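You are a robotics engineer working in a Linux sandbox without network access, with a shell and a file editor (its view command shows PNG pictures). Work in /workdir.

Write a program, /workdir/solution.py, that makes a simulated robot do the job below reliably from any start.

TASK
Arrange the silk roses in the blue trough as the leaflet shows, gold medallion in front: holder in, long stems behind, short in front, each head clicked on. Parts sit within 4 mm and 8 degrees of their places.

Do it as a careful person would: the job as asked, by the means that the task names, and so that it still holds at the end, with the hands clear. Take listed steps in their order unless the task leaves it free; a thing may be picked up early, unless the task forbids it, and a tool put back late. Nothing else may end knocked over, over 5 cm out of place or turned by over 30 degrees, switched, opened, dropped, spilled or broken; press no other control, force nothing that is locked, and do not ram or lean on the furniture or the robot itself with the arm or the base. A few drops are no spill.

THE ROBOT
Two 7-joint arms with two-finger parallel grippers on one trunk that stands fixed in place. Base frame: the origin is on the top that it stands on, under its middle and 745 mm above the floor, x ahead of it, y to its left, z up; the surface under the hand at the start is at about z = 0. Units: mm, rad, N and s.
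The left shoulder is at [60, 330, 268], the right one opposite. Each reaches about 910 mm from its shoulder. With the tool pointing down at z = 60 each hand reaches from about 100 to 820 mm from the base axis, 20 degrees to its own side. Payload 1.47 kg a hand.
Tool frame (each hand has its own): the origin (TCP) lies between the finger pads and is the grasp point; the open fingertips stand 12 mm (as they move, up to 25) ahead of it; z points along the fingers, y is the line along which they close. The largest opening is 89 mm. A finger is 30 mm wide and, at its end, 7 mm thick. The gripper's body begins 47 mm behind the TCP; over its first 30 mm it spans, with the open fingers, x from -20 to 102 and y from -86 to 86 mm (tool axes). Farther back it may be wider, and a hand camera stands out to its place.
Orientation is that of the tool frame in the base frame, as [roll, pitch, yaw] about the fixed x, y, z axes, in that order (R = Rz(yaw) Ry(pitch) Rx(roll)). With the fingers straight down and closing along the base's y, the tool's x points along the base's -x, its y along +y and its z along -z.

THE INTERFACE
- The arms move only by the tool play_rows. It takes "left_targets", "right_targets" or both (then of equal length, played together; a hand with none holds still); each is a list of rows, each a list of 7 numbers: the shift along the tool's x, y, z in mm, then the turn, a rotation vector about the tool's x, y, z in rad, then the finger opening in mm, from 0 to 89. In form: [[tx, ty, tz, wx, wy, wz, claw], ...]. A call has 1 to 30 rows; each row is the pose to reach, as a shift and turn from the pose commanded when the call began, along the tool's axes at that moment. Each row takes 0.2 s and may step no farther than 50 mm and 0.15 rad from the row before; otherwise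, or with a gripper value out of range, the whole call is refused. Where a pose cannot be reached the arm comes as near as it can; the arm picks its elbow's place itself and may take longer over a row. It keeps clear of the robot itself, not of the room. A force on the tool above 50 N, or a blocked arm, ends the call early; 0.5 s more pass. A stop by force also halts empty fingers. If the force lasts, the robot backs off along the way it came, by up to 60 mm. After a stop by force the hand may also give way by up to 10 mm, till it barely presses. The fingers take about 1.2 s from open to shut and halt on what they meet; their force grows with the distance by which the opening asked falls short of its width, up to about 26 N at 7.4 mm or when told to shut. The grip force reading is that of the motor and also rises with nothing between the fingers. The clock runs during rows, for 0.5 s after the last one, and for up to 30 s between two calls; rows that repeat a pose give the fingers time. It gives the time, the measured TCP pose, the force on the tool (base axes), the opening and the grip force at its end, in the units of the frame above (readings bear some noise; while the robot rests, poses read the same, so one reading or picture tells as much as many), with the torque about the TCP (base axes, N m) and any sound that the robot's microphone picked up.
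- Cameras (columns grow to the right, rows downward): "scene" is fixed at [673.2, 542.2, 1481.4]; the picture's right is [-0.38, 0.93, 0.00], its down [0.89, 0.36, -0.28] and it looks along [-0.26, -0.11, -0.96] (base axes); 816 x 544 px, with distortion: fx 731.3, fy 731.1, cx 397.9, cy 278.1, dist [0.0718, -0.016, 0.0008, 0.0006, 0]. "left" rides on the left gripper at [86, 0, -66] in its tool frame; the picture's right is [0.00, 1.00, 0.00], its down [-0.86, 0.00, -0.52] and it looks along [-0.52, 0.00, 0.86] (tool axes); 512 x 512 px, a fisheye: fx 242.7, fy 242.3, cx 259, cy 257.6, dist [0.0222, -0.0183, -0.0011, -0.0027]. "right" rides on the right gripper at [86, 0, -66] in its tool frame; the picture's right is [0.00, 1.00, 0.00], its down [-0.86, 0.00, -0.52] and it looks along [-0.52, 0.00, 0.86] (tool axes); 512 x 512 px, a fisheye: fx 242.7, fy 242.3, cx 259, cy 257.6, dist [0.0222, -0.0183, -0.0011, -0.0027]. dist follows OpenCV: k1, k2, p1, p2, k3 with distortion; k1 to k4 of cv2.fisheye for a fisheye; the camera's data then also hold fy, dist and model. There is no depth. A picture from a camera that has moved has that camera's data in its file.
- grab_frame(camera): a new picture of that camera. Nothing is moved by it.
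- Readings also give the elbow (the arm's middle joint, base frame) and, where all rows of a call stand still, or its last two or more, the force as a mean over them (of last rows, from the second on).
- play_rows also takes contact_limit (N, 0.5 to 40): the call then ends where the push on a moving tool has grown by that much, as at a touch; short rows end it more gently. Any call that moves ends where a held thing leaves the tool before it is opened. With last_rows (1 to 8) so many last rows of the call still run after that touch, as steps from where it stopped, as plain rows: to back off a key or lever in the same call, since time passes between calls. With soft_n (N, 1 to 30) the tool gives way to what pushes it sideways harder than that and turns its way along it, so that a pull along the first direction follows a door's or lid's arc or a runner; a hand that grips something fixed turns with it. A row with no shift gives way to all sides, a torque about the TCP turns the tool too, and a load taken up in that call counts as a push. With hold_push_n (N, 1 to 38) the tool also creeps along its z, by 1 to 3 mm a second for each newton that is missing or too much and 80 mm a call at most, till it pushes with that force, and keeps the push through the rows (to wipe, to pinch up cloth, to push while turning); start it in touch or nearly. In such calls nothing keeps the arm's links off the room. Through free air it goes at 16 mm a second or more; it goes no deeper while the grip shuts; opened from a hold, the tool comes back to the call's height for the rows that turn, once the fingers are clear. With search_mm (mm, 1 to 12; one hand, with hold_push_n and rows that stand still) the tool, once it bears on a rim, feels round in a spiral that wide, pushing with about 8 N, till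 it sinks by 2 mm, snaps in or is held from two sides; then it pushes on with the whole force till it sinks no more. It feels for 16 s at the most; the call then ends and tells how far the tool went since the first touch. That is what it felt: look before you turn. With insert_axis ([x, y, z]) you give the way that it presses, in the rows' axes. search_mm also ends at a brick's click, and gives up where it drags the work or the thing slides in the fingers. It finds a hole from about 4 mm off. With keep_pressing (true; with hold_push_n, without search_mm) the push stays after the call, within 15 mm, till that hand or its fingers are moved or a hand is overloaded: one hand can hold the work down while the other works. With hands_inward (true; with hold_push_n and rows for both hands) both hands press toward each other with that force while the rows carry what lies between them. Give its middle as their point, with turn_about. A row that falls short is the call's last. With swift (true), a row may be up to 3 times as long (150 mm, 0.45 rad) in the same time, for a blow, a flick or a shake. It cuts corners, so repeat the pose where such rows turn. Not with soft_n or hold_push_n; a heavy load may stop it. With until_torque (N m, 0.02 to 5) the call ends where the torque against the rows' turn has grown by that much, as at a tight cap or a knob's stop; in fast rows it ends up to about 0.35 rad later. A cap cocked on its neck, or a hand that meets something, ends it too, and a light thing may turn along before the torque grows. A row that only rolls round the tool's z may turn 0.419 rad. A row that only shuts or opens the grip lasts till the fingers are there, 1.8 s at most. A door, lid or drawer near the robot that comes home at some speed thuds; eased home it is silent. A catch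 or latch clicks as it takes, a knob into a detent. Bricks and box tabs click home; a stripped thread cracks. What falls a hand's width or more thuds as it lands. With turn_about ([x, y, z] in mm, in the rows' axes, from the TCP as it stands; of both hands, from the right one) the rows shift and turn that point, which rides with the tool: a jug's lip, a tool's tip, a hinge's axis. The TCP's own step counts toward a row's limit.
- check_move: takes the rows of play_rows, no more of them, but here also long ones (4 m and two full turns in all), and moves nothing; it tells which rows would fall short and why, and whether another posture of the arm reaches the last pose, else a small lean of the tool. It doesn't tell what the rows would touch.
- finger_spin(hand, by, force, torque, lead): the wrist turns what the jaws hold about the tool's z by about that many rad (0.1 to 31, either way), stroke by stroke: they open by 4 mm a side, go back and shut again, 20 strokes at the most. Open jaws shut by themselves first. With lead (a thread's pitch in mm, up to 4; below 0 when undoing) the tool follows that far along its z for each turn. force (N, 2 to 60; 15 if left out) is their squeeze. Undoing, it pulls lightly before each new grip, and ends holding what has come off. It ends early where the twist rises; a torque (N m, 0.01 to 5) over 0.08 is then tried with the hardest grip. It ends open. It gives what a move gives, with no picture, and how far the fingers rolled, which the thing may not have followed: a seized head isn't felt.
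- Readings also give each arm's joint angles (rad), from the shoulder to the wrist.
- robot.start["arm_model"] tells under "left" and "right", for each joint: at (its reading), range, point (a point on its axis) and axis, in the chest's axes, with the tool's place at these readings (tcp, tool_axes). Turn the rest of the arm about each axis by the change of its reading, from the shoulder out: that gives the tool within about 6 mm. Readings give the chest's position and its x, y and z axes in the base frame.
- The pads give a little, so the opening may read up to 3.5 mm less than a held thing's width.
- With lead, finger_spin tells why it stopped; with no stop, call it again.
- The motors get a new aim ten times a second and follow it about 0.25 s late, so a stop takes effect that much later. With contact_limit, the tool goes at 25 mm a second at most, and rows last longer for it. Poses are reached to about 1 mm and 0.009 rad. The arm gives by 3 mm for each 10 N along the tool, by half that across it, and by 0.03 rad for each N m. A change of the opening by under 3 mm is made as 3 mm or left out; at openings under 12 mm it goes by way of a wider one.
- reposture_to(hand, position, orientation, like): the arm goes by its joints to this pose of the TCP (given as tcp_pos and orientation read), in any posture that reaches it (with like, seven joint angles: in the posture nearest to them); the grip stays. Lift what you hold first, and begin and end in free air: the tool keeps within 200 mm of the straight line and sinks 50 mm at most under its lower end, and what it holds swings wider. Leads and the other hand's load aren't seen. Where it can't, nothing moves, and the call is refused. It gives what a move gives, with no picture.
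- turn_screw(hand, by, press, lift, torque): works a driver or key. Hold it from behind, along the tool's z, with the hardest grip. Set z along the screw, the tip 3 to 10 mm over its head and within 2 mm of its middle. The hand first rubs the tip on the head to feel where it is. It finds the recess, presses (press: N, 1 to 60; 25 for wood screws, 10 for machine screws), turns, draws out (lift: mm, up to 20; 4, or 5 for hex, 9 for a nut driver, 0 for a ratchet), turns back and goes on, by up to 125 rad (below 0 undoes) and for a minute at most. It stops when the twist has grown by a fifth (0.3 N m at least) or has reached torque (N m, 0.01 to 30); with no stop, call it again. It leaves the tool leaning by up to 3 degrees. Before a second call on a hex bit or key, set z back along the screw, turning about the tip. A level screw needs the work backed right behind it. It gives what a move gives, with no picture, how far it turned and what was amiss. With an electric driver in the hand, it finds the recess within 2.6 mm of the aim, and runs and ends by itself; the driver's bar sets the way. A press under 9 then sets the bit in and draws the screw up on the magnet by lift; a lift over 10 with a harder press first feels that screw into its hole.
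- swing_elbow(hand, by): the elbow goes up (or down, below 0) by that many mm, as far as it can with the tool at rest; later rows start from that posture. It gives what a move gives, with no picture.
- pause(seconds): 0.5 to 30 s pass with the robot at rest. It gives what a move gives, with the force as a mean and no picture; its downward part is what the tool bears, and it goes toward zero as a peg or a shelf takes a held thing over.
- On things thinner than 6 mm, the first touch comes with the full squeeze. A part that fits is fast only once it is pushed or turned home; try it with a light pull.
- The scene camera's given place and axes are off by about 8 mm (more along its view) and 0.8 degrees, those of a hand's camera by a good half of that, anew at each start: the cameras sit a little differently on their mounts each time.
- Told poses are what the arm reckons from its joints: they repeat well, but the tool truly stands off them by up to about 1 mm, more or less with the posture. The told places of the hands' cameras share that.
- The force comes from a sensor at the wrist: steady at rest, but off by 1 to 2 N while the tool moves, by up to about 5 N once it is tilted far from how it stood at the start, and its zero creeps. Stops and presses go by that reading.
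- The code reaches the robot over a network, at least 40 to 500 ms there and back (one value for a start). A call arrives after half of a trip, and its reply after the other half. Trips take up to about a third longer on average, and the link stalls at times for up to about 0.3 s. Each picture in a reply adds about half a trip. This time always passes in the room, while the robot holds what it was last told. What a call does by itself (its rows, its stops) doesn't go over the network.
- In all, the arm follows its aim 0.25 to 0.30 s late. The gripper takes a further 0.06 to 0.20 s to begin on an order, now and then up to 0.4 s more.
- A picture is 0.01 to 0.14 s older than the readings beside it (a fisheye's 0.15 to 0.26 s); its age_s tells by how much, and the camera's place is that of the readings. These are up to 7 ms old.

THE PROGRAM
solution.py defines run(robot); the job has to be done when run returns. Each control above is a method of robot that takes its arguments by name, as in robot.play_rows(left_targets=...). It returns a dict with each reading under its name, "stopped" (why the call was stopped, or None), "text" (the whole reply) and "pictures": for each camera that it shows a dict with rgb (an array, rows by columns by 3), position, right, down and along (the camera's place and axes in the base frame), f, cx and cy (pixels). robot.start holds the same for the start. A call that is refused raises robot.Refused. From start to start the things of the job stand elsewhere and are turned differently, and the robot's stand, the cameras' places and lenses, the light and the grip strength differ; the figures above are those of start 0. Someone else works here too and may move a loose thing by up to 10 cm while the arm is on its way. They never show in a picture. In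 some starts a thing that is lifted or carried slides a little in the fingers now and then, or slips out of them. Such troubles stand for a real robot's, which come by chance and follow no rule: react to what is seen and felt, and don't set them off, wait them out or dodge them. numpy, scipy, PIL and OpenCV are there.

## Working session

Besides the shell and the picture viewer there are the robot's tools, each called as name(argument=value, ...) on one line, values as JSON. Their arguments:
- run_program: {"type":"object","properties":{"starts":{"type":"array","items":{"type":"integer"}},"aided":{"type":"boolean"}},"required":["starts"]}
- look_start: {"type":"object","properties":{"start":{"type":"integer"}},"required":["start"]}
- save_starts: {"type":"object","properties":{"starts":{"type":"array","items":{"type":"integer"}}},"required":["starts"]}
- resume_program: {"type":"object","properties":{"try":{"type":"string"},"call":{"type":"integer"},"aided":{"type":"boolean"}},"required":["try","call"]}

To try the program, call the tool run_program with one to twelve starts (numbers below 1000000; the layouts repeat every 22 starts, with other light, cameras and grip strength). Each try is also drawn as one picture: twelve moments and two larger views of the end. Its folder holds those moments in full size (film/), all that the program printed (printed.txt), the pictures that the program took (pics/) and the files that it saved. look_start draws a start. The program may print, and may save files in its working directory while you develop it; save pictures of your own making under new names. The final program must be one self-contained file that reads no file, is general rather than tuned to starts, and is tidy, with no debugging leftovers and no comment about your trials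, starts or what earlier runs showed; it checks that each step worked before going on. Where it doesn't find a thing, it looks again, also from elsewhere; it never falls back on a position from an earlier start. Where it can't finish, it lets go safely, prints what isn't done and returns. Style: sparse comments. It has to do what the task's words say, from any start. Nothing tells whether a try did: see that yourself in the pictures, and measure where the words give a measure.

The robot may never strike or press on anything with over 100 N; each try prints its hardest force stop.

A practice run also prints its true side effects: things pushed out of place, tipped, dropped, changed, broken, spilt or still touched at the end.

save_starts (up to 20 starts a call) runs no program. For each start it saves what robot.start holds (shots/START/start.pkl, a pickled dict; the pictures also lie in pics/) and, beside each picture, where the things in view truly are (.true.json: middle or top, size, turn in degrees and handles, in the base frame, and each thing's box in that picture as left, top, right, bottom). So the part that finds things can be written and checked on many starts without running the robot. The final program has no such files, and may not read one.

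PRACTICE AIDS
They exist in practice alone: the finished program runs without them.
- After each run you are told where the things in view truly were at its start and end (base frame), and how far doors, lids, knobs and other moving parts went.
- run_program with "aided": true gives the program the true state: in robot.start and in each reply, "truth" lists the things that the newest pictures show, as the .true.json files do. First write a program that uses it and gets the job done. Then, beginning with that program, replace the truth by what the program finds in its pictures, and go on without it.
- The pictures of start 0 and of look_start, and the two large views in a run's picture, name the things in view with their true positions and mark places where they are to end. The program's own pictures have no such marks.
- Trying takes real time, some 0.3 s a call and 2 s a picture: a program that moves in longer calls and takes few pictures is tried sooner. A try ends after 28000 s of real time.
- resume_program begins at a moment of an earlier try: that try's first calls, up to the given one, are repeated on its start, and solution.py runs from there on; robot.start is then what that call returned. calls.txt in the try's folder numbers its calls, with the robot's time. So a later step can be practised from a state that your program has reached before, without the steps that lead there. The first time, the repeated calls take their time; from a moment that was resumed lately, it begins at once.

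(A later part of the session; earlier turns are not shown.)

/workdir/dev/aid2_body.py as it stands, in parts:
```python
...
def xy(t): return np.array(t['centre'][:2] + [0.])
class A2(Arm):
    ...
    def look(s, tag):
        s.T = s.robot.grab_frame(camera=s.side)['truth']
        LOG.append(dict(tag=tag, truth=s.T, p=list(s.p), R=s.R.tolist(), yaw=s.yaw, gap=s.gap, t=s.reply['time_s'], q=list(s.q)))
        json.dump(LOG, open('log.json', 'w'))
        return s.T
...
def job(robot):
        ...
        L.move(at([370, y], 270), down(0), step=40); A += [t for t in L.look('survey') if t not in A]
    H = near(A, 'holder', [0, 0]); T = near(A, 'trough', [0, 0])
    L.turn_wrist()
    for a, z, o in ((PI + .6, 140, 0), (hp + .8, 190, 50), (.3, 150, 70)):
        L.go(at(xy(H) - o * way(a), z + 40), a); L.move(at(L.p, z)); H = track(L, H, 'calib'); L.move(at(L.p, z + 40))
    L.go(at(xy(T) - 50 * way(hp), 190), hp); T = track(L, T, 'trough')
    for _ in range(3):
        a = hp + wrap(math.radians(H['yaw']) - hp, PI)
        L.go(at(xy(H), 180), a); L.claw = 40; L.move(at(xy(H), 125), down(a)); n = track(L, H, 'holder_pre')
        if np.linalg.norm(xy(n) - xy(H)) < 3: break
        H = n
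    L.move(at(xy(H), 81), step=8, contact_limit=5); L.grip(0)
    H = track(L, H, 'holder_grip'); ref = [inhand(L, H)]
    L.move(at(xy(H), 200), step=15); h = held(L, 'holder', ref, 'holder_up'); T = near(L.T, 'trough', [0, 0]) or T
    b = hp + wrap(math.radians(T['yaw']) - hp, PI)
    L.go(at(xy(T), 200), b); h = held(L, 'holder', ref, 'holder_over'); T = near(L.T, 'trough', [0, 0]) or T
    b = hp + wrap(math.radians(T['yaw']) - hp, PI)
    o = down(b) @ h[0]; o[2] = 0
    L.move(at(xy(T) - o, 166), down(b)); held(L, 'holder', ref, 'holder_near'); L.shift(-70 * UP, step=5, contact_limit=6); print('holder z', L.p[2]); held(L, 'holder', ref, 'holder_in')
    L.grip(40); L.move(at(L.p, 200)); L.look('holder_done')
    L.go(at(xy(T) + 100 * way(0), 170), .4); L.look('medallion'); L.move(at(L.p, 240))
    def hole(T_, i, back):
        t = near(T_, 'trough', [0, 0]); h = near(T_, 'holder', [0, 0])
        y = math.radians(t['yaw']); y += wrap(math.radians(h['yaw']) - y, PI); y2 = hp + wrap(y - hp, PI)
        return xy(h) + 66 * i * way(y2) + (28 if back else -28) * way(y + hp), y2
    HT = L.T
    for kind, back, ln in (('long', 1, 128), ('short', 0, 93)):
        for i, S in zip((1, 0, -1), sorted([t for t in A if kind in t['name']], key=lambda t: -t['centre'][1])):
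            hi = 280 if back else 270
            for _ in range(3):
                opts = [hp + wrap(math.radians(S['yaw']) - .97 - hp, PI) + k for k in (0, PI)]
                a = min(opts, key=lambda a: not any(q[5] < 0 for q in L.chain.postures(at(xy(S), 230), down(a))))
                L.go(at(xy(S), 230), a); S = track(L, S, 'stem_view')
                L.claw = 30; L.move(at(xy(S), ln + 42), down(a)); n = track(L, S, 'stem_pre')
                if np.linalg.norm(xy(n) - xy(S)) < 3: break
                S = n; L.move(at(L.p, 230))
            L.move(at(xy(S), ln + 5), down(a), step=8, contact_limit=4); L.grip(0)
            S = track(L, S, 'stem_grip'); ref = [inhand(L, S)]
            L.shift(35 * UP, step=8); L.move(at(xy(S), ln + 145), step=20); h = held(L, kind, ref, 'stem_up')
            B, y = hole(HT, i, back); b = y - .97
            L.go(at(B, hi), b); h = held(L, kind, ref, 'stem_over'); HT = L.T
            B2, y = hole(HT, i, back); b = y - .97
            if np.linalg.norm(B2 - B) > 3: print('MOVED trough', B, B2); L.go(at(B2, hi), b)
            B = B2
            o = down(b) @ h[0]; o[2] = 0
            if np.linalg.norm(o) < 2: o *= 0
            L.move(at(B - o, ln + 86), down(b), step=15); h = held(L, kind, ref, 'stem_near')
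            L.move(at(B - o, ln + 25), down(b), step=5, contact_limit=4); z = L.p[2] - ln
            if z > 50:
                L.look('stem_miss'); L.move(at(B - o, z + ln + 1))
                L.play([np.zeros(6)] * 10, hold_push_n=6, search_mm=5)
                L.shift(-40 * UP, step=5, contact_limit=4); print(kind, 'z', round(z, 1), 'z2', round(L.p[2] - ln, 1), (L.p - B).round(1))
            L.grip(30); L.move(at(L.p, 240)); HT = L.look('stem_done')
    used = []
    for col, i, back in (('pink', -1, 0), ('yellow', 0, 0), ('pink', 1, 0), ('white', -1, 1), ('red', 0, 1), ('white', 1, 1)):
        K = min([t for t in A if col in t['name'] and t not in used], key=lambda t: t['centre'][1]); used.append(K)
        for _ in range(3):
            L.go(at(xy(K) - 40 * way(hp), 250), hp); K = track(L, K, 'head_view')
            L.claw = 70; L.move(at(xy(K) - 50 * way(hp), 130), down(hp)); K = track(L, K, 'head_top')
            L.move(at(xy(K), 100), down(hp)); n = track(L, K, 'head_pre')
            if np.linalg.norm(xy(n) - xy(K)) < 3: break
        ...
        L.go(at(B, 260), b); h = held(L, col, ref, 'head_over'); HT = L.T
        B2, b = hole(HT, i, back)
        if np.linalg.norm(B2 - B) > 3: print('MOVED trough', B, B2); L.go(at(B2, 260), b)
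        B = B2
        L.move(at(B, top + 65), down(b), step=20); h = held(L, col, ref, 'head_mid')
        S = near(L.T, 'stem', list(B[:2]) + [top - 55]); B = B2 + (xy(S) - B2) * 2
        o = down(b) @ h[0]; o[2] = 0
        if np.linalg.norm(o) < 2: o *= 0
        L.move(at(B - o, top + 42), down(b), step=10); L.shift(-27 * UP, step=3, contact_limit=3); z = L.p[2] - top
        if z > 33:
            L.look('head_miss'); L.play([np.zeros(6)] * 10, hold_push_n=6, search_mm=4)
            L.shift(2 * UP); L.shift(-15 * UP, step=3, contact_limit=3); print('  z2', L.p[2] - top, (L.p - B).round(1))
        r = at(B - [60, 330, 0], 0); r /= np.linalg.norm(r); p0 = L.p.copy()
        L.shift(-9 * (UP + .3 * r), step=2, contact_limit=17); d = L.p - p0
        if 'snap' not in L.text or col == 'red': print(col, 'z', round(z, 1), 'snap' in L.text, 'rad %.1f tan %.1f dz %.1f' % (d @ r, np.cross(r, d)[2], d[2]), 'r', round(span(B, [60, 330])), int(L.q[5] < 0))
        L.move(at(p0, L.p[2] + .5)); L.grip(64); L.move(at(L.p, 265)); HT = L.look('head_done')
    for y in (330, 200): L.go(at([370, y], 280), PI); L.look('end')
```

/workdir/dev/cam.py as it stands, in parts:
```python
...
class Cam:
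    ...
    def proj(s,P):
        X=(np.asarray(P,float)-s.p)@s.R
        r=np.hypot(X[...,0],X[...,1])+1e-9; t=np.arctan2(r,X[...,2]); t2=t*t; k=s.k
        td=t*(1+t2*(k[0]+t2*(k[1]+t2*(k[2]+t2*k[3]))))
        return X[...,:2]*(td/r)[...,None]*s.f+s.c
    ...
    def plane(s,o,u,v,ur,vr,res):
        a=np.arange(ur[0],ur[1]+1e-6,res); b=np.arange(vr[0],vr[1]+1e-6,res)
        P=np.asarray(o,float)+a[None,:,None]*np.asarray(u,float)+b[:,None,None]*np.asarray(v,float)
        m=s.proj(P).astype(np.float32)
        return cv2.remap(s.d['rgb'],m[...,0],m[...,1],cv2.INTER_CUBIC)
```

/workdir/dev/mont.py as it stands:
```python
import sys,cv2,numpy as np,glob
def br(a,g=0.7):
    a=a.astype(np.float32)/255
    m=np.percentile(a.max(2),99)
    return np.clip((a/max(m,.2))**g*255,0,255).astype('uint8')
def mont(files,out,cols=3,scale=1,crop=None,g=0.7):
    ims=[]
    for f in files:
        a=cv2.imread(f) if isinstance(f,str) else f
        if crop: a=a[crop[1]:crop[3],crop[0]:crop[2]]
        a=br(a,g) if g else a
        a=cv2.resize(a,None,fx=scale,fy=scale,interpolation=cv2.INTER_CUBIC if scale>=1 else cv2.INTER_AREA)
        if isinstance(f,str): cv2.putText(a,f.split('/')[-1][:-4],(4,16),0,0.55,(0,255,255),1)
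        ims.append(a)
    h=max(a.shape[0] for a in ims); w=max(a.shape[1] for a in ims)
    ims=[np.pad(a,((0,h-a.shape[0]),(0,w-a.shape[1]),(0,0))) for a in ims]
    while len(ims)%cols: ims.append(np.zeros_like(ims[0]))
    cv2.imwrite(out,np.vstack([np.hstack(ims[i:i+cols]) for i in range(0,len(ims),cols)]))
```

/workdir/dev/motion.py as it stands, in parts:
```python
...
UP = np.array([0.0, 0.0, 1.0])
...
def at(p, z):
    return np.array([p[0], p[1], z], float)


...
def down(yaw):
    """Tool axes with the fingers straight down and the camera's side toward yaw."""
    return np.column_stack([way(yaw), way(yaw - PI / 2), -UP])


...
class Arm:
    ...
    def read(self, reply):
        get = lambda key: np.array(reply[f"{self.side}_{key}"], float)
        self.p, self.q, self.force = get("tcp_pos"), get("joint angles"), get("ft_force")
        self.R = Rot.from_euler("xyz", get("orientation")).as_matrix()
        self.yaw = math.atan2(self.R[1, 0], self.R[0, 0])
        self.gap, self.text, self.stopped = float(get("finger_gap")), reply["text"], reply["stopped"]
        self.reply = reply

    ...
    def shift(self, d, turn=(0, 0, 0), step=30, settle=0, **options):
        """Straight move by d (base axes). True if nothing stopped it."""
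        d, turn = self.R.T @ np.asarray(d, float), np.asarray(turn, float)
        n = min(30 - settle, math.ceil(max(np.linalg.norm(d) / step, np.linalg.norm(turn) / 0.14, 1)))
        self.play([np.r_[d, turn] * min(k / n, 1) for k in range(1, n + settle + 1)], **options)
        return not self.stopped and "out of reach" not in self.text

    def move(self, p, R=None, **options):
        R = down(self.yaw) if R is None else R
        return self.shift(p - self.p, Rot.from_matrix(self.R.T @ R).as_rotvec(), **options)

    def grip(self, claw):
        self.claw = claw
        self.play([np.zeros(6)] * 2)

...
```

run_program(starts=[2,5,6,7,8,11], aided=true)

```text
start 2: the program ran to its end; ended at 542 s after 340 calls; force stops 0; side effects: none; picture: runs/019_start2/film.png
truly, at the start (base frame, mm): blue flower trough middle [305.0, 311.0, 47.0], turned 89.0 degrees; green stem holder middle [450.0, 308.0, 43.0], turned 89.0 degrees; long rose stem middle [272.0, -18.0, 73.0], turned 179.0 degrees; long rose stem middle [274.0, 57.0, 73.0], turned 179.0 degrees; long rose stem middle [276.0, 132.0, 73.0], turned 179.0 degrees; short rose stem middle [402.0, -21.0, 56.0], turned 179.0 degrees; short rose stem middle [404.0, 54.0, 56.0], turned 179.0 degrees; short rose stem middle [406.0, 129.0, 56.0], turned 179.0 degrees; white silk rose middle [416.0, 566.0, 42.0], turned 89.0 degrees; red silk rose middle [295.0, 487.0, 42.0], turned 89.0 degrees; white silk rose middle [299.0, 651.0, 42.0], turned 89.0 degrees; pink silk rose middle [414.0, 484.0, 42.0], turned 89.0 degrees; yellow silk rose middle [419.0, 648.0, 42.0], turned 89.0 degrees; pink silk rose middle [297.0, 569.0, 42.0], turned 89.0 degrees; brown work board middle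 [350.0, 310.0, 16.0], turned 89.0 degrees
truly, at the end (base frame, mm): blue flower trough middle [305.0, 311.0, 47.0], turned 89.0 degrees; green stem holder middle [304.0, 310.0, 70.0], turned 89.0 degrees; long rose stem middle [273.0, 244.0, 108.0], turned 98.0 degrees; long rose stem middle [276.0, 310.0, 108.0], turned 96.0 degrees; long rose stem middle [278.0, 378.0, 108.0], turned 94.0 degrees; short rose stem middle [332.0, 242.0, 91.0], turned 81.0 degrees; short rose stem middle [332.0, 309.0, 91.0], turned 88.0 degrees; short rose stem middle [333.0, 376.0, 91.0], turned 89.0 degrees; white silk rose middle [270.0, 244.0, 185.0], turned 97.0 degrees; red silk rose middle [304.0, 241.0, 104.0], turned -30.0 degrees; white silk rose middle [285.0, 384.0, 187.0], turned 83.0 degrees; pink silk rose middle [335.0, 240.0, 150.0], turned 80.0 degrees; yellow silk rose middle [332.0, 309.0, 150.0], turned 87.0 degrees; pink silk rose middle [333.0, 376.0, 150.0], turned 86.0 degrees; brown work board middle [350.0, 310.0, 16.0], turned 89.0 degrees
holder z 107.7
SLID stem_over 99.3 long gap 8.1 [-0.  -0.1  5.8] tilt 0 0 yaw 2 [278.0, 378.0, 214.0]
  X 125.3 ['the left tool went since the first touch: [-4.8, 2.5, -1.2]']
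long z 77.4 z2 43.9 [ -4.1   2.9 171.9]
  X 174.9 ['the left tool went since the first touch: [-1.4, -5.0, -1.0]']
long z 73.1 z2 39.7 [ -1.7  -5.1 167.7]
SLID stem_over 198.4 long gap 8.1 [0.3 0.5 4.5] tilt 0 0 yaw 1 [275.0, 245.0, 215.0]
SLID stem_near 256.8 short gap 8.1 [-0.3 -0.1  3.3] tilt 2 1 yaw 3 [333.0, 309.0, 129.0]
  X 298.1 ['the left tool went since the first touch: [4.1, 0.1, -34.1]', 'stopped in row 10 (left hand): it sank and bears again, or is held from two sides; the commanded pose is now the measured one']
short z 78.3 z2 45.1 [  3.9   0.2 138.1]
  X 474.2 ['the left tool went since the first touch: [0.2, 0.8, -0.2]']
  z2 36.30000000000001 [  0.    1.8 208.3]
red z 36.4 False rad -1.0 tan -0.3 dz -0.5 r 219 1
  X 527.5 ['the left tool went since the first touch: [-0.8, 0.7, -0.2]']
  z2 36.0 [  0.4   0.8 208. ]
white z 35.9 False rad -0.5 tan -0.4 dz -0.2 r 224 1

start 5: the program ran to its end; ended at 511 s after 329 calls; force stops 0; side effects: none; picture: runs/019_start5/film.png
truly, at the start (base frame, mm): blue flower trough middle [303.0, 328.0, 47.0], turned 86.0 degrees; green stem holder middle [448.0, 319.0, 43.0], turned 86.0 degrees; long rose stem middle [257.0, 0.0, 73.0], turned 176.0 degrees; long rose stem middle [261.0, 75.0, 73.0], turned 176.0 degrees; long rose stem middle [266.0, 150.0, 73.0], turned 176.0 degrees; short rose stem middle [386.0, -8.0, 56.0], turned 176.0 degrees; short rose stem middle [391.0, 67.0, 56.0], turned 176.0 degrees; short rose stem middle [396.0, 142.0, 56.0], turned 176.0 degrees; white silk rose middle [425.0, 578.0, 42.0], turned 86.0 degrees; red silk rose middle [299.0, 504.0, 42.0], turned 86.0 degrees; white silk rose middle [310.0, 667.0, 42.0], turned 86.0 degrees;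 pink silk rose middle [419.0, 496.0, 42.0], turned 86.0 degrees; yellow silk rose middle [430.0, 660.0, 42.0], turned 86.0 degrees; pink silk rose middle [305.0, 586.0, 42.0], turned 86.0 degrees; brown work board middle [348.0, 325.0, 16.0], turned 86.0 degrees
truly, at the end (base frame, mm): blue flower trough middle [303.0, 328.0, 47.0], turned 86.0 degrees; green stem holder middle [303.0, 328.0, 70.0], turned 86.0 degrees; long rose stem middle [270.0, 265.0, 108.0], turned 88.0 degrees; long rose stem middle [275.0, 331.0, 108.0], turned 86.0 degrees; long rose stem middle [279.0, 396.0, 108.0], turned 86.0 degrees; short rose stem middle [325.0, 261.0, 91.0], turned 85.0 degrees; short rose stem middle [329.0, 325.0, 91.0], turned 110.0 degrees; short rose stem middle [335.0, 393.0, 91.0], turned 94.0 degrees; white silk rose middle [270.0, 265.0, 185.0], turned 82.0 degrees; red silk rose middle [275.0, 331.0, 185.0], turned 82.0 degrees; white silk rose middle [279.0, 396.0, 185.0], turned 82.0 degrees; pink silk rose middle [325.0, 261.0, 150.0], turned 82.0 degrees; yellow silk rose middle [336.0, 349.0, 105.0], turned -149.0 degrees; pink silk rose middle [335.0, 395.0, 150.0], turned 82.0 degrees; brown work board middle [348.0, 325.0, 16.0], turned 86.0 degrees
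holder z 108.0
  X 237.4 ['the left tool went since the first touch: [7.6, 1.6, -1.1]']
short z 76.9 z2 43.2 [  7.6   1.6 136.2]
  X 349.5 ['the left tool went since the first touch: [0.6, 1.0, -0.3]']
  z2 35.900000000000006 [  1.1   0.3 172.9]
yellow z 36.1 False rad -1.3 tan -0.1 dz -1.3 r 270 1
  X 432.5 ['the left tool went since the first touch: [0.8, 0.2, 0.1]']
  z2 29.099999999999994 [  1.1  -0.5 201.1]
red z 29.0 True rad -0.3 tan 0.2 dz -1.5 r 215 1

start 6: the program ran to its end; ended at 455 s after 322 calls; force stops 0; side effects: none; picture: runs/019_start6/film.png
truly, at the start (base frame, mm): blue flower trough middle [304.0, 350.0, 47.0], turned 93.0 degrees; green stem holder middle [446.0, 337.0, 43.0], turned 89.0 degrees; long rose stem middle [270.0, 11.0, 73.0], turned 179.0 degrees; long rose stem middle [271.0, 86.0, 73.0], turned 179.0 degrees; long rose stem middle [273.0, 161.0, 73.0], turned 179.0 degrees; short rose stem middle [400.0, 8.0, 56.0], turned 179.0 degrees; short rose stem middle [401.0, 83.0, 56.0], turned 179.0 degrees; short rose stem middle [403.0, 158.0, 56.0], turned 179.0 degrees; white silk rose middle [412.0, 595.0, 42.0], turned 89.0 degrees; red silk rose middle [290.0, 515.0, 42.0], turned 89.0 degrees; white silk rose middle [293.0, 679.0, 42.0], turned 89.0 degrees; pink silk rose middle [410.0, 513.0, 42.0], turned 89.0 degrees; yellow silk rose middle [413.0, 677.0, 42.0], turned 89.0 degrees; pink silk rose middle [292.0, 597.0, 42.0], turned 89.0 degrees; brown work board middle [346.0, 339.0, 16.0], turned 89.0 degrees
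truly, at the end (base frame, mm): blue flower trough middle [304.0, 350.0, 47.0], turned 93.0 degrees; green stem holder middle [304.0, 349.0, 70.0], turned 93.0 degrees; long rose stem middle [280.0, 282.0, 108.0], turned 93.0 degrees; long rose stem middle [276.0, 347.0, 108.0], turned 93.0 degrees; long rose stem middle [272.0, 413.0, 108.0], turned 93.0 degrees; short rose stem middle [337.0, 284.0, 91.0], turned 93.0 degrees; short rose stem middle [332.0, 351.0, 91.0], turned 105.0 degrees; short rose stem middle [329.0, 417.0, 91.0], turned 94.0 degrees; white silk rose middle [280.0, 282.0, 185.0], turned 92.0 degrees; red silk rose middle [276.0, 347.0, 185.0], turned 93.0 degrees; white silk rose middle [272.0, 413.0, 185.0], turned 93.0 degrees; pink silk rose middle [337.0, 284.0, 150.0], turned 92.0 degrees; yellow silk rose middle [332.0, 351.0, 150.0], turned 92.0 degrees; pink silk rose middle [329.0, 417.0, 150.0], turned 92.0 degrees; brown work board middle [346.0, 339.0, 16.0], turned 89.0 degrees
MOVED calib 30.5 green stem holder [446.0, 337.0, 43.0] 89.0 -> [447.0, 314.0, 43.0] 89.0 0
MOVED calib 35.3 green stem holder [447.0, 314.0, 43.0] 89.0 -> [446.0, 282.0, 43.0] 88.0 0
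holder z 107.7
  X 227.6 ['the left tool went since the first touch: [-0.3, -4.2, -1.1]']
short z 76.1 z2 42.1 [ -1.5  -3.8 135.1]
red z 29.5 True rad -0.6 tan -0.8 dz -1.2 r 217 1

start 7: the program ran to its end; ended at 399 s after 323 calls; force stops 0; side effects: none; picture: runs/019_start7/film.png
truly, at the start (base frame, mm): blue flower trough middle [309.0, 347.0, 47.0], turned 92.0 degrees; green stem holder middle [455.0, 376.0, 43.0], turned -105.0 degrees; long rose stem middle [296.0, 16.0, 73.0], turned -178.0 degrees; long rose stem middle [293.0, 91.0, 73.0], turned -178.0 degrees; long rose stem middle [290.0, 166.0, 73.0], turned -178.0 degrees; short rose stem middle [426.0, 21.0, 56.0], turned -178.0 degrees; short rose stem middle [423.0, 96.0, 56.0], turned -178.0 degrees; short rose stem middle [420.0, 171.0, 56.0], turned -178.0 degrees; white silk rose middle [405.0, 608.0, 42.0], turned 92.0 degrees; red silk rose middle [288.0, 521.0, 42.0], turned 92.0 degrees; white silk rose middle [283.0, 685.0, 42.0], turned 92.0 degrees; pink silk rose middle [408.0, 526.0, 42.0], turned 92.0 degrees; yellow silk rose middle [403.0, 689.0, 42.0], turned 92.0 degrees; pink silk rose middle [285.0, 603.0, 42.0], turned 92.0 degrees; rose leaflet middle [23.0, 639.0, 133.0], turned 95.0 degrees; brown work board middle [354.0, 349.0, 16.0], turned 92.0 degrees
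truly, at the end (base frame, mm): blue flower trough middle [309.0, 347.0, 47.0], turned 92.0 degrees; green stem holder middle [307.0, 347.0, 70.0], turned -88.0 degrees; long rose stem middle [281.0, 280.0, 108.0], turned 92.0 degrees; long rose stem middle [278.0, 347.0, 108.0], turned 92.0 degrees; long rose stem middle [276.0, 412.0, 108.0], turned 92.0 degrees; short rose stem middle [338.0, 282.0, 91.0], turned 90.0 degrees; short rose stem middle [334.0, 349.0, 91.0], turned 89.0 degrees; short rose stem middle [332.0, 414.0, 91.0], turned 102.0 degrees; white silk rose middle [281.0, 280.0, 185.0], turned 94.0 degrees; red silk rose middle [278.0, 347.0, 185.0], turned 94.0 degrees; white silk rose middle [276.0, 412.0, 185.0], turned 94.0 degrees; pink silk rose middle [338.0, 282.0, 150.0], turned 95.0 degrees; yellow silk rose middle [334.0, 349.0, 150.0], turned 94.0 degrees; pink silk rose middle [332.0, 414.0, 150.0], turned 94.0 degrees; brown work board middle [354.0, 349.0, 16.0], turned 92.0 degrees
holder z 107.6
  X 182.6 ['the left tool went since the first touch: [5.0, 6.8, -0.7]']
short z 77.8 z2 44.1 [  5.5   6.5 137.1]
red z 29.6 True rad -1.1 tan -0.0 dz -1.4 r 220 1

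start 8: the program ran to its end; ended at 528 s after 334 calls; force stops 0; side effects: none; picture: runs/019_start8/film.png
truly, at the start (base frame, mm): blue flower trough middle [307.0, 278.0, 47.0], turned 90.0 degrees; green stem holder middle [452.0, 278.0, 43.0], turned 90.0 degrees; long rose stem middle [283.0, -52.0, 73.0], turned -180.0 degrees; long rose stem middle [283.0, 23.0, 73.0], turned -180.0 degrees; long rose stem middle [283.0, 98.0, 73.0], turned -180.0 degrees; short rose stem middle [413.0, -52.0, 56.0], turned -180.0 degrees; short rose stem middle [413.0, 23.0, 56.0], turned -180.0 degrees; short rose stem middle [413.0, 98.0, 56.0], turned -180.0 degrees; white silk rose middle [411.0, 535.0, 42.0], turned 90.0 degrees; red silk rose middle [291.0, 453.0, 42.0], turned 90.0 degrees; white silk rose middle [291.0, 617.0, 42.0], turned 90.0 degrees; pink silk rose middle [411.0, 453.0, 42.0], turned 90.0 degrees; yellow silk rose middle [411.0, 617.0, 42.0], turned 90.0 degrees; pink silk rose middle [291.0, 535.0, 42.0], turned 90.0 degrees; rose leaflet middle [23.0, 669.0, 133.0], turned 82.0 degrees; brown work board middle [352.0, 278.0, 16.0], turned 90.0 degrees
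truly, at the end (base frame, mm): blue flower trough middle [306.0, 278.0, 47.0], turned 91.0 degrees; green stem holder middle [308.0, 277.0, 70.0], turned 91.0 degrees; long rose stem middle [280.0, 211.0, 108.0], turned 97.0 degrees; long rose stem middle [281.0, 277.0, 108.0], turned 91.0 degrees; long rose stem middle [279.0, 344.0, 108.0], turned 90.0 degrees; short rose stem middle [337.0, 211.0, 91.0], turned 93.0 degrees; short rose stem middle [335.0, 278.0, 91.0], turned 99.0 degrees; short rose stem middle [335.0, 343.0, 91.0], turned 99.0 degrees; white silk rose middle [158.0, 286.0, 23.0], turned 118.0 degrees; red silk rose middle [281.0, 277.0, 185.0], turned 91.0 degrees; white silk rose middle [279.0, 344.0, 185.0], turned 91.0 degrees; pink silk rose middle [337.0, 211.0, 150.0], turned 91.0 degrees; yellow silk rose middle [335.0, 278.0, 150.0], turned 91.0 degrees; pink silk rose middle [335.0, 343.0, 150.0], turned 90.0 degrees; brown work board middle [352.0, 278.0, 16.0], turned 90.0 degrees
holder z 108.1
  X 179.2 ['the left tool went since the first touch: [-4.7, 2.1, -0.8]']
long z 72.2 z2 38.9 [ -3.6   2.6 166.9]
SLID stem_near 204.4 short gap 8.0 [-1.9 -1.2  0.7] tilt 1 1 yaw 0 [331.0, 346.0, 132.0]
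  X 228.2 ['the left tool went since the first touch: [1.7, -4.1, -0.8]']
short z 75.8 z2 43.0 [  1.4  -4.1 136. ]
SLID stem_over 251.6 short gap 8.0 [-1.8 -2.8  1.5] tilt 2 1 yaw 0 [333.0, 277.0, 222.0]
SLID stem_near 254.1 short gap 8.0 [ 1.3  1.  -1.7] tilt 1 1 yaw 0 [337.0, 278.0, 132.0]
  X 278.1 ['the left tool went since the first touch: [-2.6, -2.9, -1.0]']
short z 78.5 z2 43.7 [-1.000e-01 -2.200e+00  1.367e+02]
  X 454.5 ['the left tool went since the first touch: [-0.9, -0.2, -0.2]']
  z2 36.400000000000006 [ -0.7  -0.4 208.4]
white z 36.6 False rad -0.5 tan 0.3 dz -0.1 r 249 1
  X 461.2 ['heard: thud']
red z 29.8 True rad -0.4 tan -0.2 dz -1.8 r 225 1

start 11: the program ran to its end; ended at 476 s after 318 calls; force stops 0; side effects: none; picture: runs/019_start11/film.png
truly, at the start (base frame, mm): blue flower trough middle [263.0, 199.0, 47.0], turned -61.0 degrees; green stem holder middle [418.0, 238.0, 43.0], turned 91.0 degrees; long rose stem middle [254.0, -95.0, 73.0], turned -179.0 degrees; long rose stem middle [253.0, -20.0, 73.0], turned -179.0 degrees; long rose stem middle [252.0, 55.0, 73.0], turned -179.0 degrees; short rose stem middle [384.0, -92.0, 56.0], turned -179.0 degrees; short rose stem middle [383.0, -17.0, 56.0], turned -179.0 degrees; short rose stem middle [382.0, 58.0, 56.0], turned -179.0 degrees; white silk rose middle [373.0, 495.0, 42.0], turned 91.0 degrees; red silk rose middle [255.0, 410.0, 42.0], turned 91.0 degrees; white silk rose middle [252.0, 574.0, 42.0], turned 91.0 degrees; pink silk rose middle [375.0, 413.0, 42.0], turned 91.0 degrees; yellow silk rose middle [372.0, 577.0, 42.0], turned 91.0 degrees; pink silk rose middle [253.0, 492.0, 42.0], turned 91.0 degrees; brown work board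 middle [318.0, 237.0, 16.0], turned 91.0 degrees
truly, at the end (base frame, mm): blue flower trough middle [263.0, 199.0, 47.0], turned -61.0 degrees; green stem holder middle [263.0, 199.0, 70.0], turned 119.0 degrees; long rose stem middle [320.0, 155.0, 108.0], turned 119.0 degrees; long rose stem middle [288.0, 212.0, 108.0], turned 119.0 degrees; long rose stem middle [255.0, 271.0, 108.0], turned 119.0 degrees; short rose stem middle [271.0, 127.0, 91.0], turned 121.0 degrees; short rose stem middle [238.0, 185.0, 91.0], turned 115.0 degrees; short rose stem middle [206.0, 242.0, 91.0], turned 116.0 degrees; white silk rose middle [320.0, 155.0, 185.0], turned 120.0 degrees; red silk rose middle [288.0, 212.0, 185.0], turned 120.0 degrees; white silk rose middle [255.0, 271.0, 185.0], turned 120.0 degrees; pink silk rose middle [271.0, 127.0, 150.0], turned 120.0 degrees; yellow silk rose middle [238.0, 185.0, 150.0], turned 120.0 degrees; pink silk rose middle [206.0, 242.0, 150.0], turned 120.0 degrees; brown work board middle [318.0, 237.0, 16.0], turned 91.0 degrees
holder z 108.4
red z 28.9 True rad -0.5 tan -0.4 dz -1.3 r 257 1
```

```bash
cd /workdir; cat > dev/data.py <<'EOF'
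import json,glob,numpy as np,cv2
def load(f):
    d=json.load(open(f[:-4]+'.json')); d['rgb']=cv2.imread(f)[...,::-1].copy(); d['name']=f
    return d
def log(run):
    L=json.load(open(f'runs/{run}/log.json')); F=[f for f in sorted(glob.glob(f'runs/{run}/pics/*_left.png')) if not f.split('/')[-1].startswith('000')]
    assert len(F)==len(L),(len(F),len(L))
    for l,f in zip(L,F): l['file']=f
    return L
def near(T, name, p, d=1e9):
    c = [t for t in T if name in t['name'] and np.linalg.norm(np.array(t['centre'][:len(p)]) - p) < d]
    return min(c, key=lambda t: np.linalg.norm(np.array(t['centre'][:len(p)]) - p)) if c else None
EOF
cat > dev/t8.py <<'EOF'
import sys; sys.path.insert(0,'dev')
from data import *
from mont import *
import math
fs=[]
for r in ['019_start2','019_start5','019_start7','019_start8']:
    L=log(r); s=''
    for l in L:
        if l['tag'] in('stem_pre','stem_grip','stem_up','stem_over','stem_near','stem_miss'):
            p=np.array(l['p']); R=np.array(l['R']); t=near(l['truth'],'stem',p-[0,0,50]); h=R.T@(np.array(t['centre'])-p)
            s+=f"{l['tag'][5:7]}({h[0]:.0f},{h[1]:.0f},{h[2]:.0f}|{t['tilt']},{((t['yaw']-math.degrees(l['yaw'])-55.6+90)%180-90):.0f}) "
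            if l['tag']=='stem_miss': fs.append(prev)
            prev=l['file']
        if l['tag']=='stem_done': print(r[4:],s); s=''
mont(fs[:8],'v/a.png',4,1.5,crop=(160,130,360,400))
EOF
python3 dev/t8.py
```

```text
start2 pr(-0,-1,96|0,-0) gr(1,-0,60|0,-1) up(1,-0,60|1,-0) ov(1,-0,65|0,1) ne(1,-0,65|0,0) mi(1,-0,65|0,0) 
start2 pr(0,-0,97|0,-0) gr(0,-0,61|0,-1) up(0,0,61|0,-1) ov(1,1,60|0,-0) ne(1,0,60|1,-0) mi(1,1,61|0,-0) 
start2 pr(-0,0,97|0,0) gr(-0,-1,60|0,-1) up(-0,-1,61|0,-0) ov(0,-0,65|0,-0) ne(-0,1,64|0,-0) 
start2 pr(-0,0,80|0,0) gr(-1,-0,46|2,-3) up(-1,0,47|2,-3) ov(-1,-0,47|2,-3) ne(-1,0,47|2,-3) 
start2 pr(-1,-0,79|0,0) gr(-0,-0,46|2,-3) up(-1,0,46|1,-3) ov(0,0,47|1,-3) ne(-0,-0,50|1,0) 
start2 pr(-0,-0,79|0,-0) gr(-1,0,46|2,-4) up(-1,-1,47|2,-4) ov(-2,0,48|0,-1) ne(-2,1,48|0,-1) mi(-2,-0,47|0,-1) 
start5 pr(1,-1,98|0,-0) gr(-0,1,60|0,0) up(-1,-0,60|1,0) ov(-1,1,60|0,1) ne(-1,-0,59|0,1) 
start5 pr(-0,0,97|0,-0) gr(-0,1,60|0,-0) up(-1,0,60|0,0) ov(-0,1,60|0,-0) ne(-0,-0,60|0,0) 
start5 pr(-1,1,97|0,-0) gr(1,0,60|0,0) up(0,0,61|0,0) ov(0,-0,60|0,1) ne(0,-0,61|0,1) 
start5 pr(0,2,79|0,0) gr(-2,-1,46|1,0) up(-2,0,47|2,0) ov(-2,0,46|2,-0) ne(-2,0,46|2,-0) 
start5 pr(-1,0,78|0,-0) gr(-1,-0,46|2,0) up(-3,-0,47|2,0) ov(-2,0,47|2,0) ne(-3,-1,46|2,-0) mi(-2,-0,47|2,-0) 
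start5 pr(1,1,80|0,0) gr(-1,0,48|1,-3) up(-2,-1,48|1,-3) ov(-2,0,49|0,-1) ne(-1,-0,49|1,-0) 
start7 pr(0,-1,97|0,-0) gr(-0,0,60|0,0) up(-0,0,60|0,0) ov(-1,0,61|0,1) ne(-1,1,60|0,0) 
start7 pr(0,1,97|0,0) gr(0,-0,61|0,0) up(0,-1,61|0,0) ov(0,-0,61|0,-0) ne(0,0,61|0,0) 
start7 pr(-1,0,97|0,-0) gr(-0,-0,60|0,-0) up(0,-0,60|0,0) ov(-0,0,60|0,-0) ne(-0,-1,60|0,-0) 
start7 pr(-0,1,79|0,0) gr(-2,-0,47|1,0) up(-1,0,48|1,0) ov(-1,0,48|1,0) ne(-2,-0,47|1,-0) mi(-1,0,48|1,-0) 
start7 pr(-0,-1,79|0,0) gr(-1,0,47|1,-3) up(-1,-1,47|1,-3) ov(-1,0,46|1,-3) ne(-2,-0,47|1,-3) 
start7 pr(0,1,79|0,0) gr(-1,-1,48|1,-4) up(-0,-0,48|1,-4) ov(-1,0,48|1,-4) ne(-1,0,48|1,-4) 
start8 pr(0,1,97|0,0) gr(-0,-0,60|0,-0) up(1,-0,61|0,-0) ov(-1,-1,61|0,0) ne(-0,-1,60|0,0) 
start8 pr(-1,1,97|0,-0) gr(-0,0,60|0,-0) up(0,1,60|1,-0) ov(-1,-0,61|0,-0) ne(-1,-0,60|0,0) 
start8 pr(0,-0,97|0,0) gr(-0,0,60|0,-0) up(-0,0,59|0,-0) ov(-1,-1,60|0,-0) ne(-1,-1,59|0,-0) mi(-1,-1,59|0,-0) 
start8 pr(-0,0,78|0,0) gr(0,0,46|1,-2) up(-0,-0,46|1,-2) ov(-1,-1,47|1,-2) ne(-1,-1,47|1,-2) mi(-1,-1,46|1,-2) 
start8 pr(-0,1,80|0,0) gr(-1,1,47|2,-2) up(-1,0,48|1,-2) ov(-3,-2,48|1,-2) ne(-2,-1,47|1,-2) mi(-3,-1,47|1,-2) 
start8 pr(0,1,79|0,0) gr(-1,-0,46|2,-4) up(-1,0,47|2,-4) ov(-2,-1,46|2,-4) ne(-1,-0,46|2,-4) 
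```

View /workdir/v/a.png

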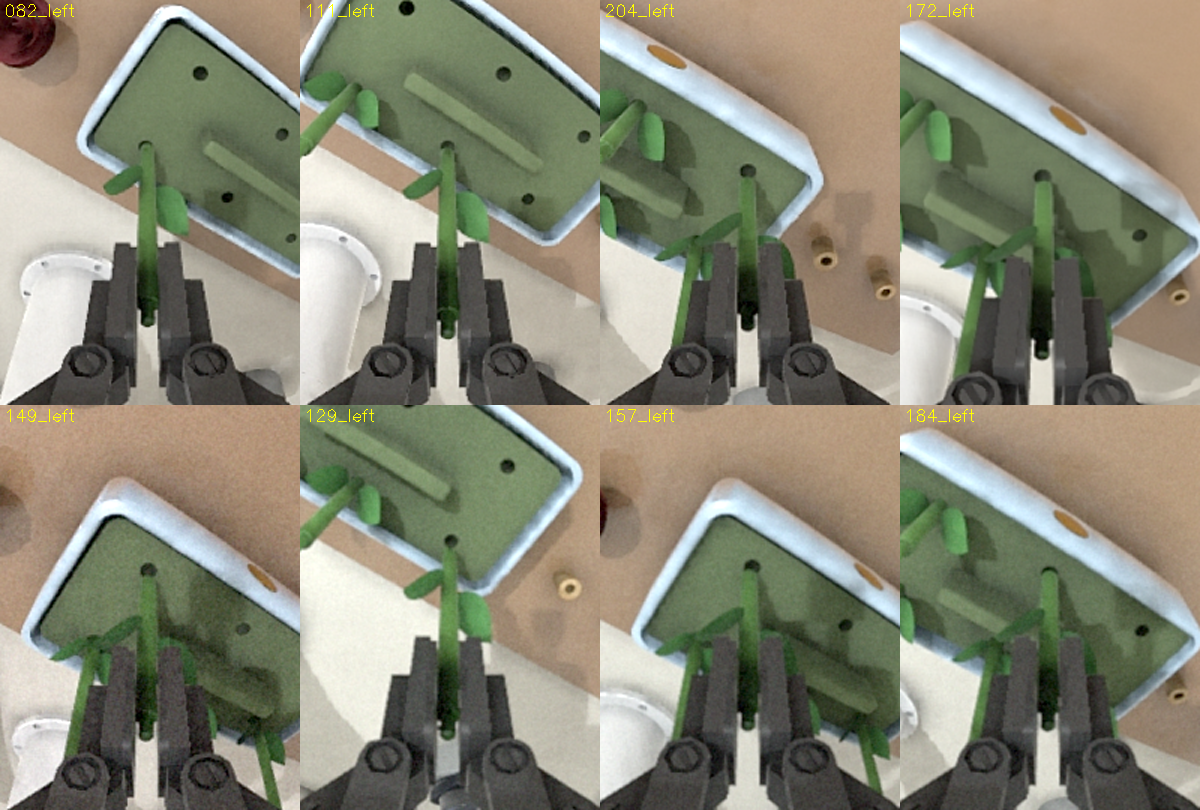

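```bash
cd /workdir; cat > dev/t9.py <<'EOF'
import sys; sys.path.insert(0,'dev')
from data import *
from mont import *
from cam import Cam
import math
L=log('019_start7'); ims=[]
def way(a): return np.array([math.cos(a),math.sin(a),0])
for l in L:
    if l['tag'] in ('stem_pre','calib','trough','holder_pre','holder_grip'):
        d=load(l['file']); c=Cam(d)
        for t in l['truth']:
            if 'short' in t['name'] and t['centre'][2]<60:
                p=np.array(t['centre'][:2]+[0.]); v=p-c.p; v[2]=0; D=np.linalg.norm(v); u=np.cross(v/D,[0,0,1])
                el=math.degrees(math.atan2(c.p[2]-60,D)); rel=(math.degrees(math.atan2(u[1],u[0]))-t['yaw']+90)%180-90
                q=c.proj(p+[0,0,60])
                if 60<q[0]<450 and 40<q[1]<400 and D<260: ims.append((np.hypot(D,c.p[2]-60),el,rel,c.plane(p,u,[0,0,-1],(-35,35),(-110,0),.3)[...,::-1].copy()))
ims.sort(key=lambda x:x[1]); out=[]
for D,el,rel,a in ims[:10]:
    a=br(a,.8)
    for z in range(10,110,10): cv2.line(a,(0,int((110-z)/.3)),(12,int((110-z)/.3)),(0,0,255),1); cv2.putText(a,str(z),(14,int((110-z)/.3)+4),0,.35,(0,0,255),1)
    cv2.putText(a,f'D{D:.0f} el{el:.0f} rel{rel:.0f}',(50,14),0,.5,(0,255,255),1); out.append(a)
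mont(out,'v/a.png',5,g=0)
EOF
python3 dev/t9.py
```

```text
(no output)
```

View /workdir/v/a.png

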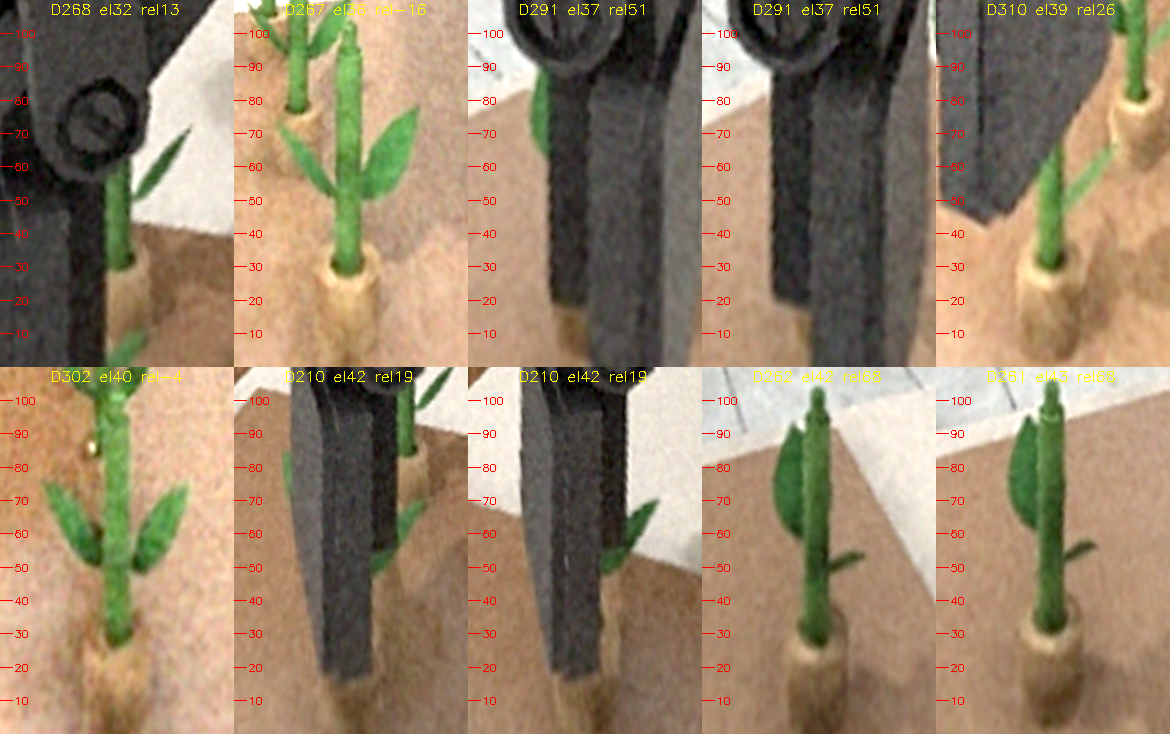

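```bash
cd /workdir; python3 - <<'EOF'
b=open('dev/aid2_body.py').read()
b=b.replace("- .97","- .785").replace("hi = 280 if back else 270","hi = 280; gz = ln + (1 if back else 9)")
b=b.replace("at(xy(S), ln + 5)","at(xy(S), gz)").replace("at(B - o, ln + 86)","at(B - o, gz + 81)")
i=b.index("            L.move(at(B - o, ln + 25)"); j=b.index("            L.grip(30)")
b=b[:i]+"""            for k in range(13):
                e = way(k * 1.05 + .5 * (k > 6)) * (0 if k == 0 else 1.3 if k < 7 else 2.6)
                if k: L.move(at(B - o + e, z + 2.5), down(b))
                L.move(at(B - o + e, gz + 25), down(b), step=5, contact_limit=3); z = L.p[2]
                if z < gz + 50: break
                if k < 3: L.look('stem_miss')
                L.shift(2.5 * UP)
            if k: print(kind, 'pecks', k, round(z - gz))
            L.look('stem_in')
"""+b[j:]
i=b.index("        L.move(at(B - o, top + 42)"); j=b.index("        r = at(B - [60")
b=b[:i]+"""        for k in range(13):
            e = way(k * 1.05 + .5 * (k > 6)) * (0 if k == 0 else 1.8 if k < 7 else 3.6)
            L.move(at(B - o + e, top + 36 + h[0][2] - 10), down(b), step=10); L.shift(-27 * UP, step=3, contact_limit=3); z = L.p[2] - top - h[0][2] + 15
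            if z < 33: break
            if k < 2: L.look('head_miss')
            L.shift(3 * UP)
        if k: print(col, 'pecks', k, round(z, 1))
"""+b[j:]
b=b.replace("L.move(at(p0, L.p[2] + .5)); L.grip(64)","L.move(at(B2, L.p[2] + .5)); L.look('head_on'); L.grip(64)").replace(" or col == 'red'","")
open('dev/aid2_body.py','w').write(b)
EOF
cat dev/motion.py dev/aid2_body.py > solution.py
```

```text
(no output)
```

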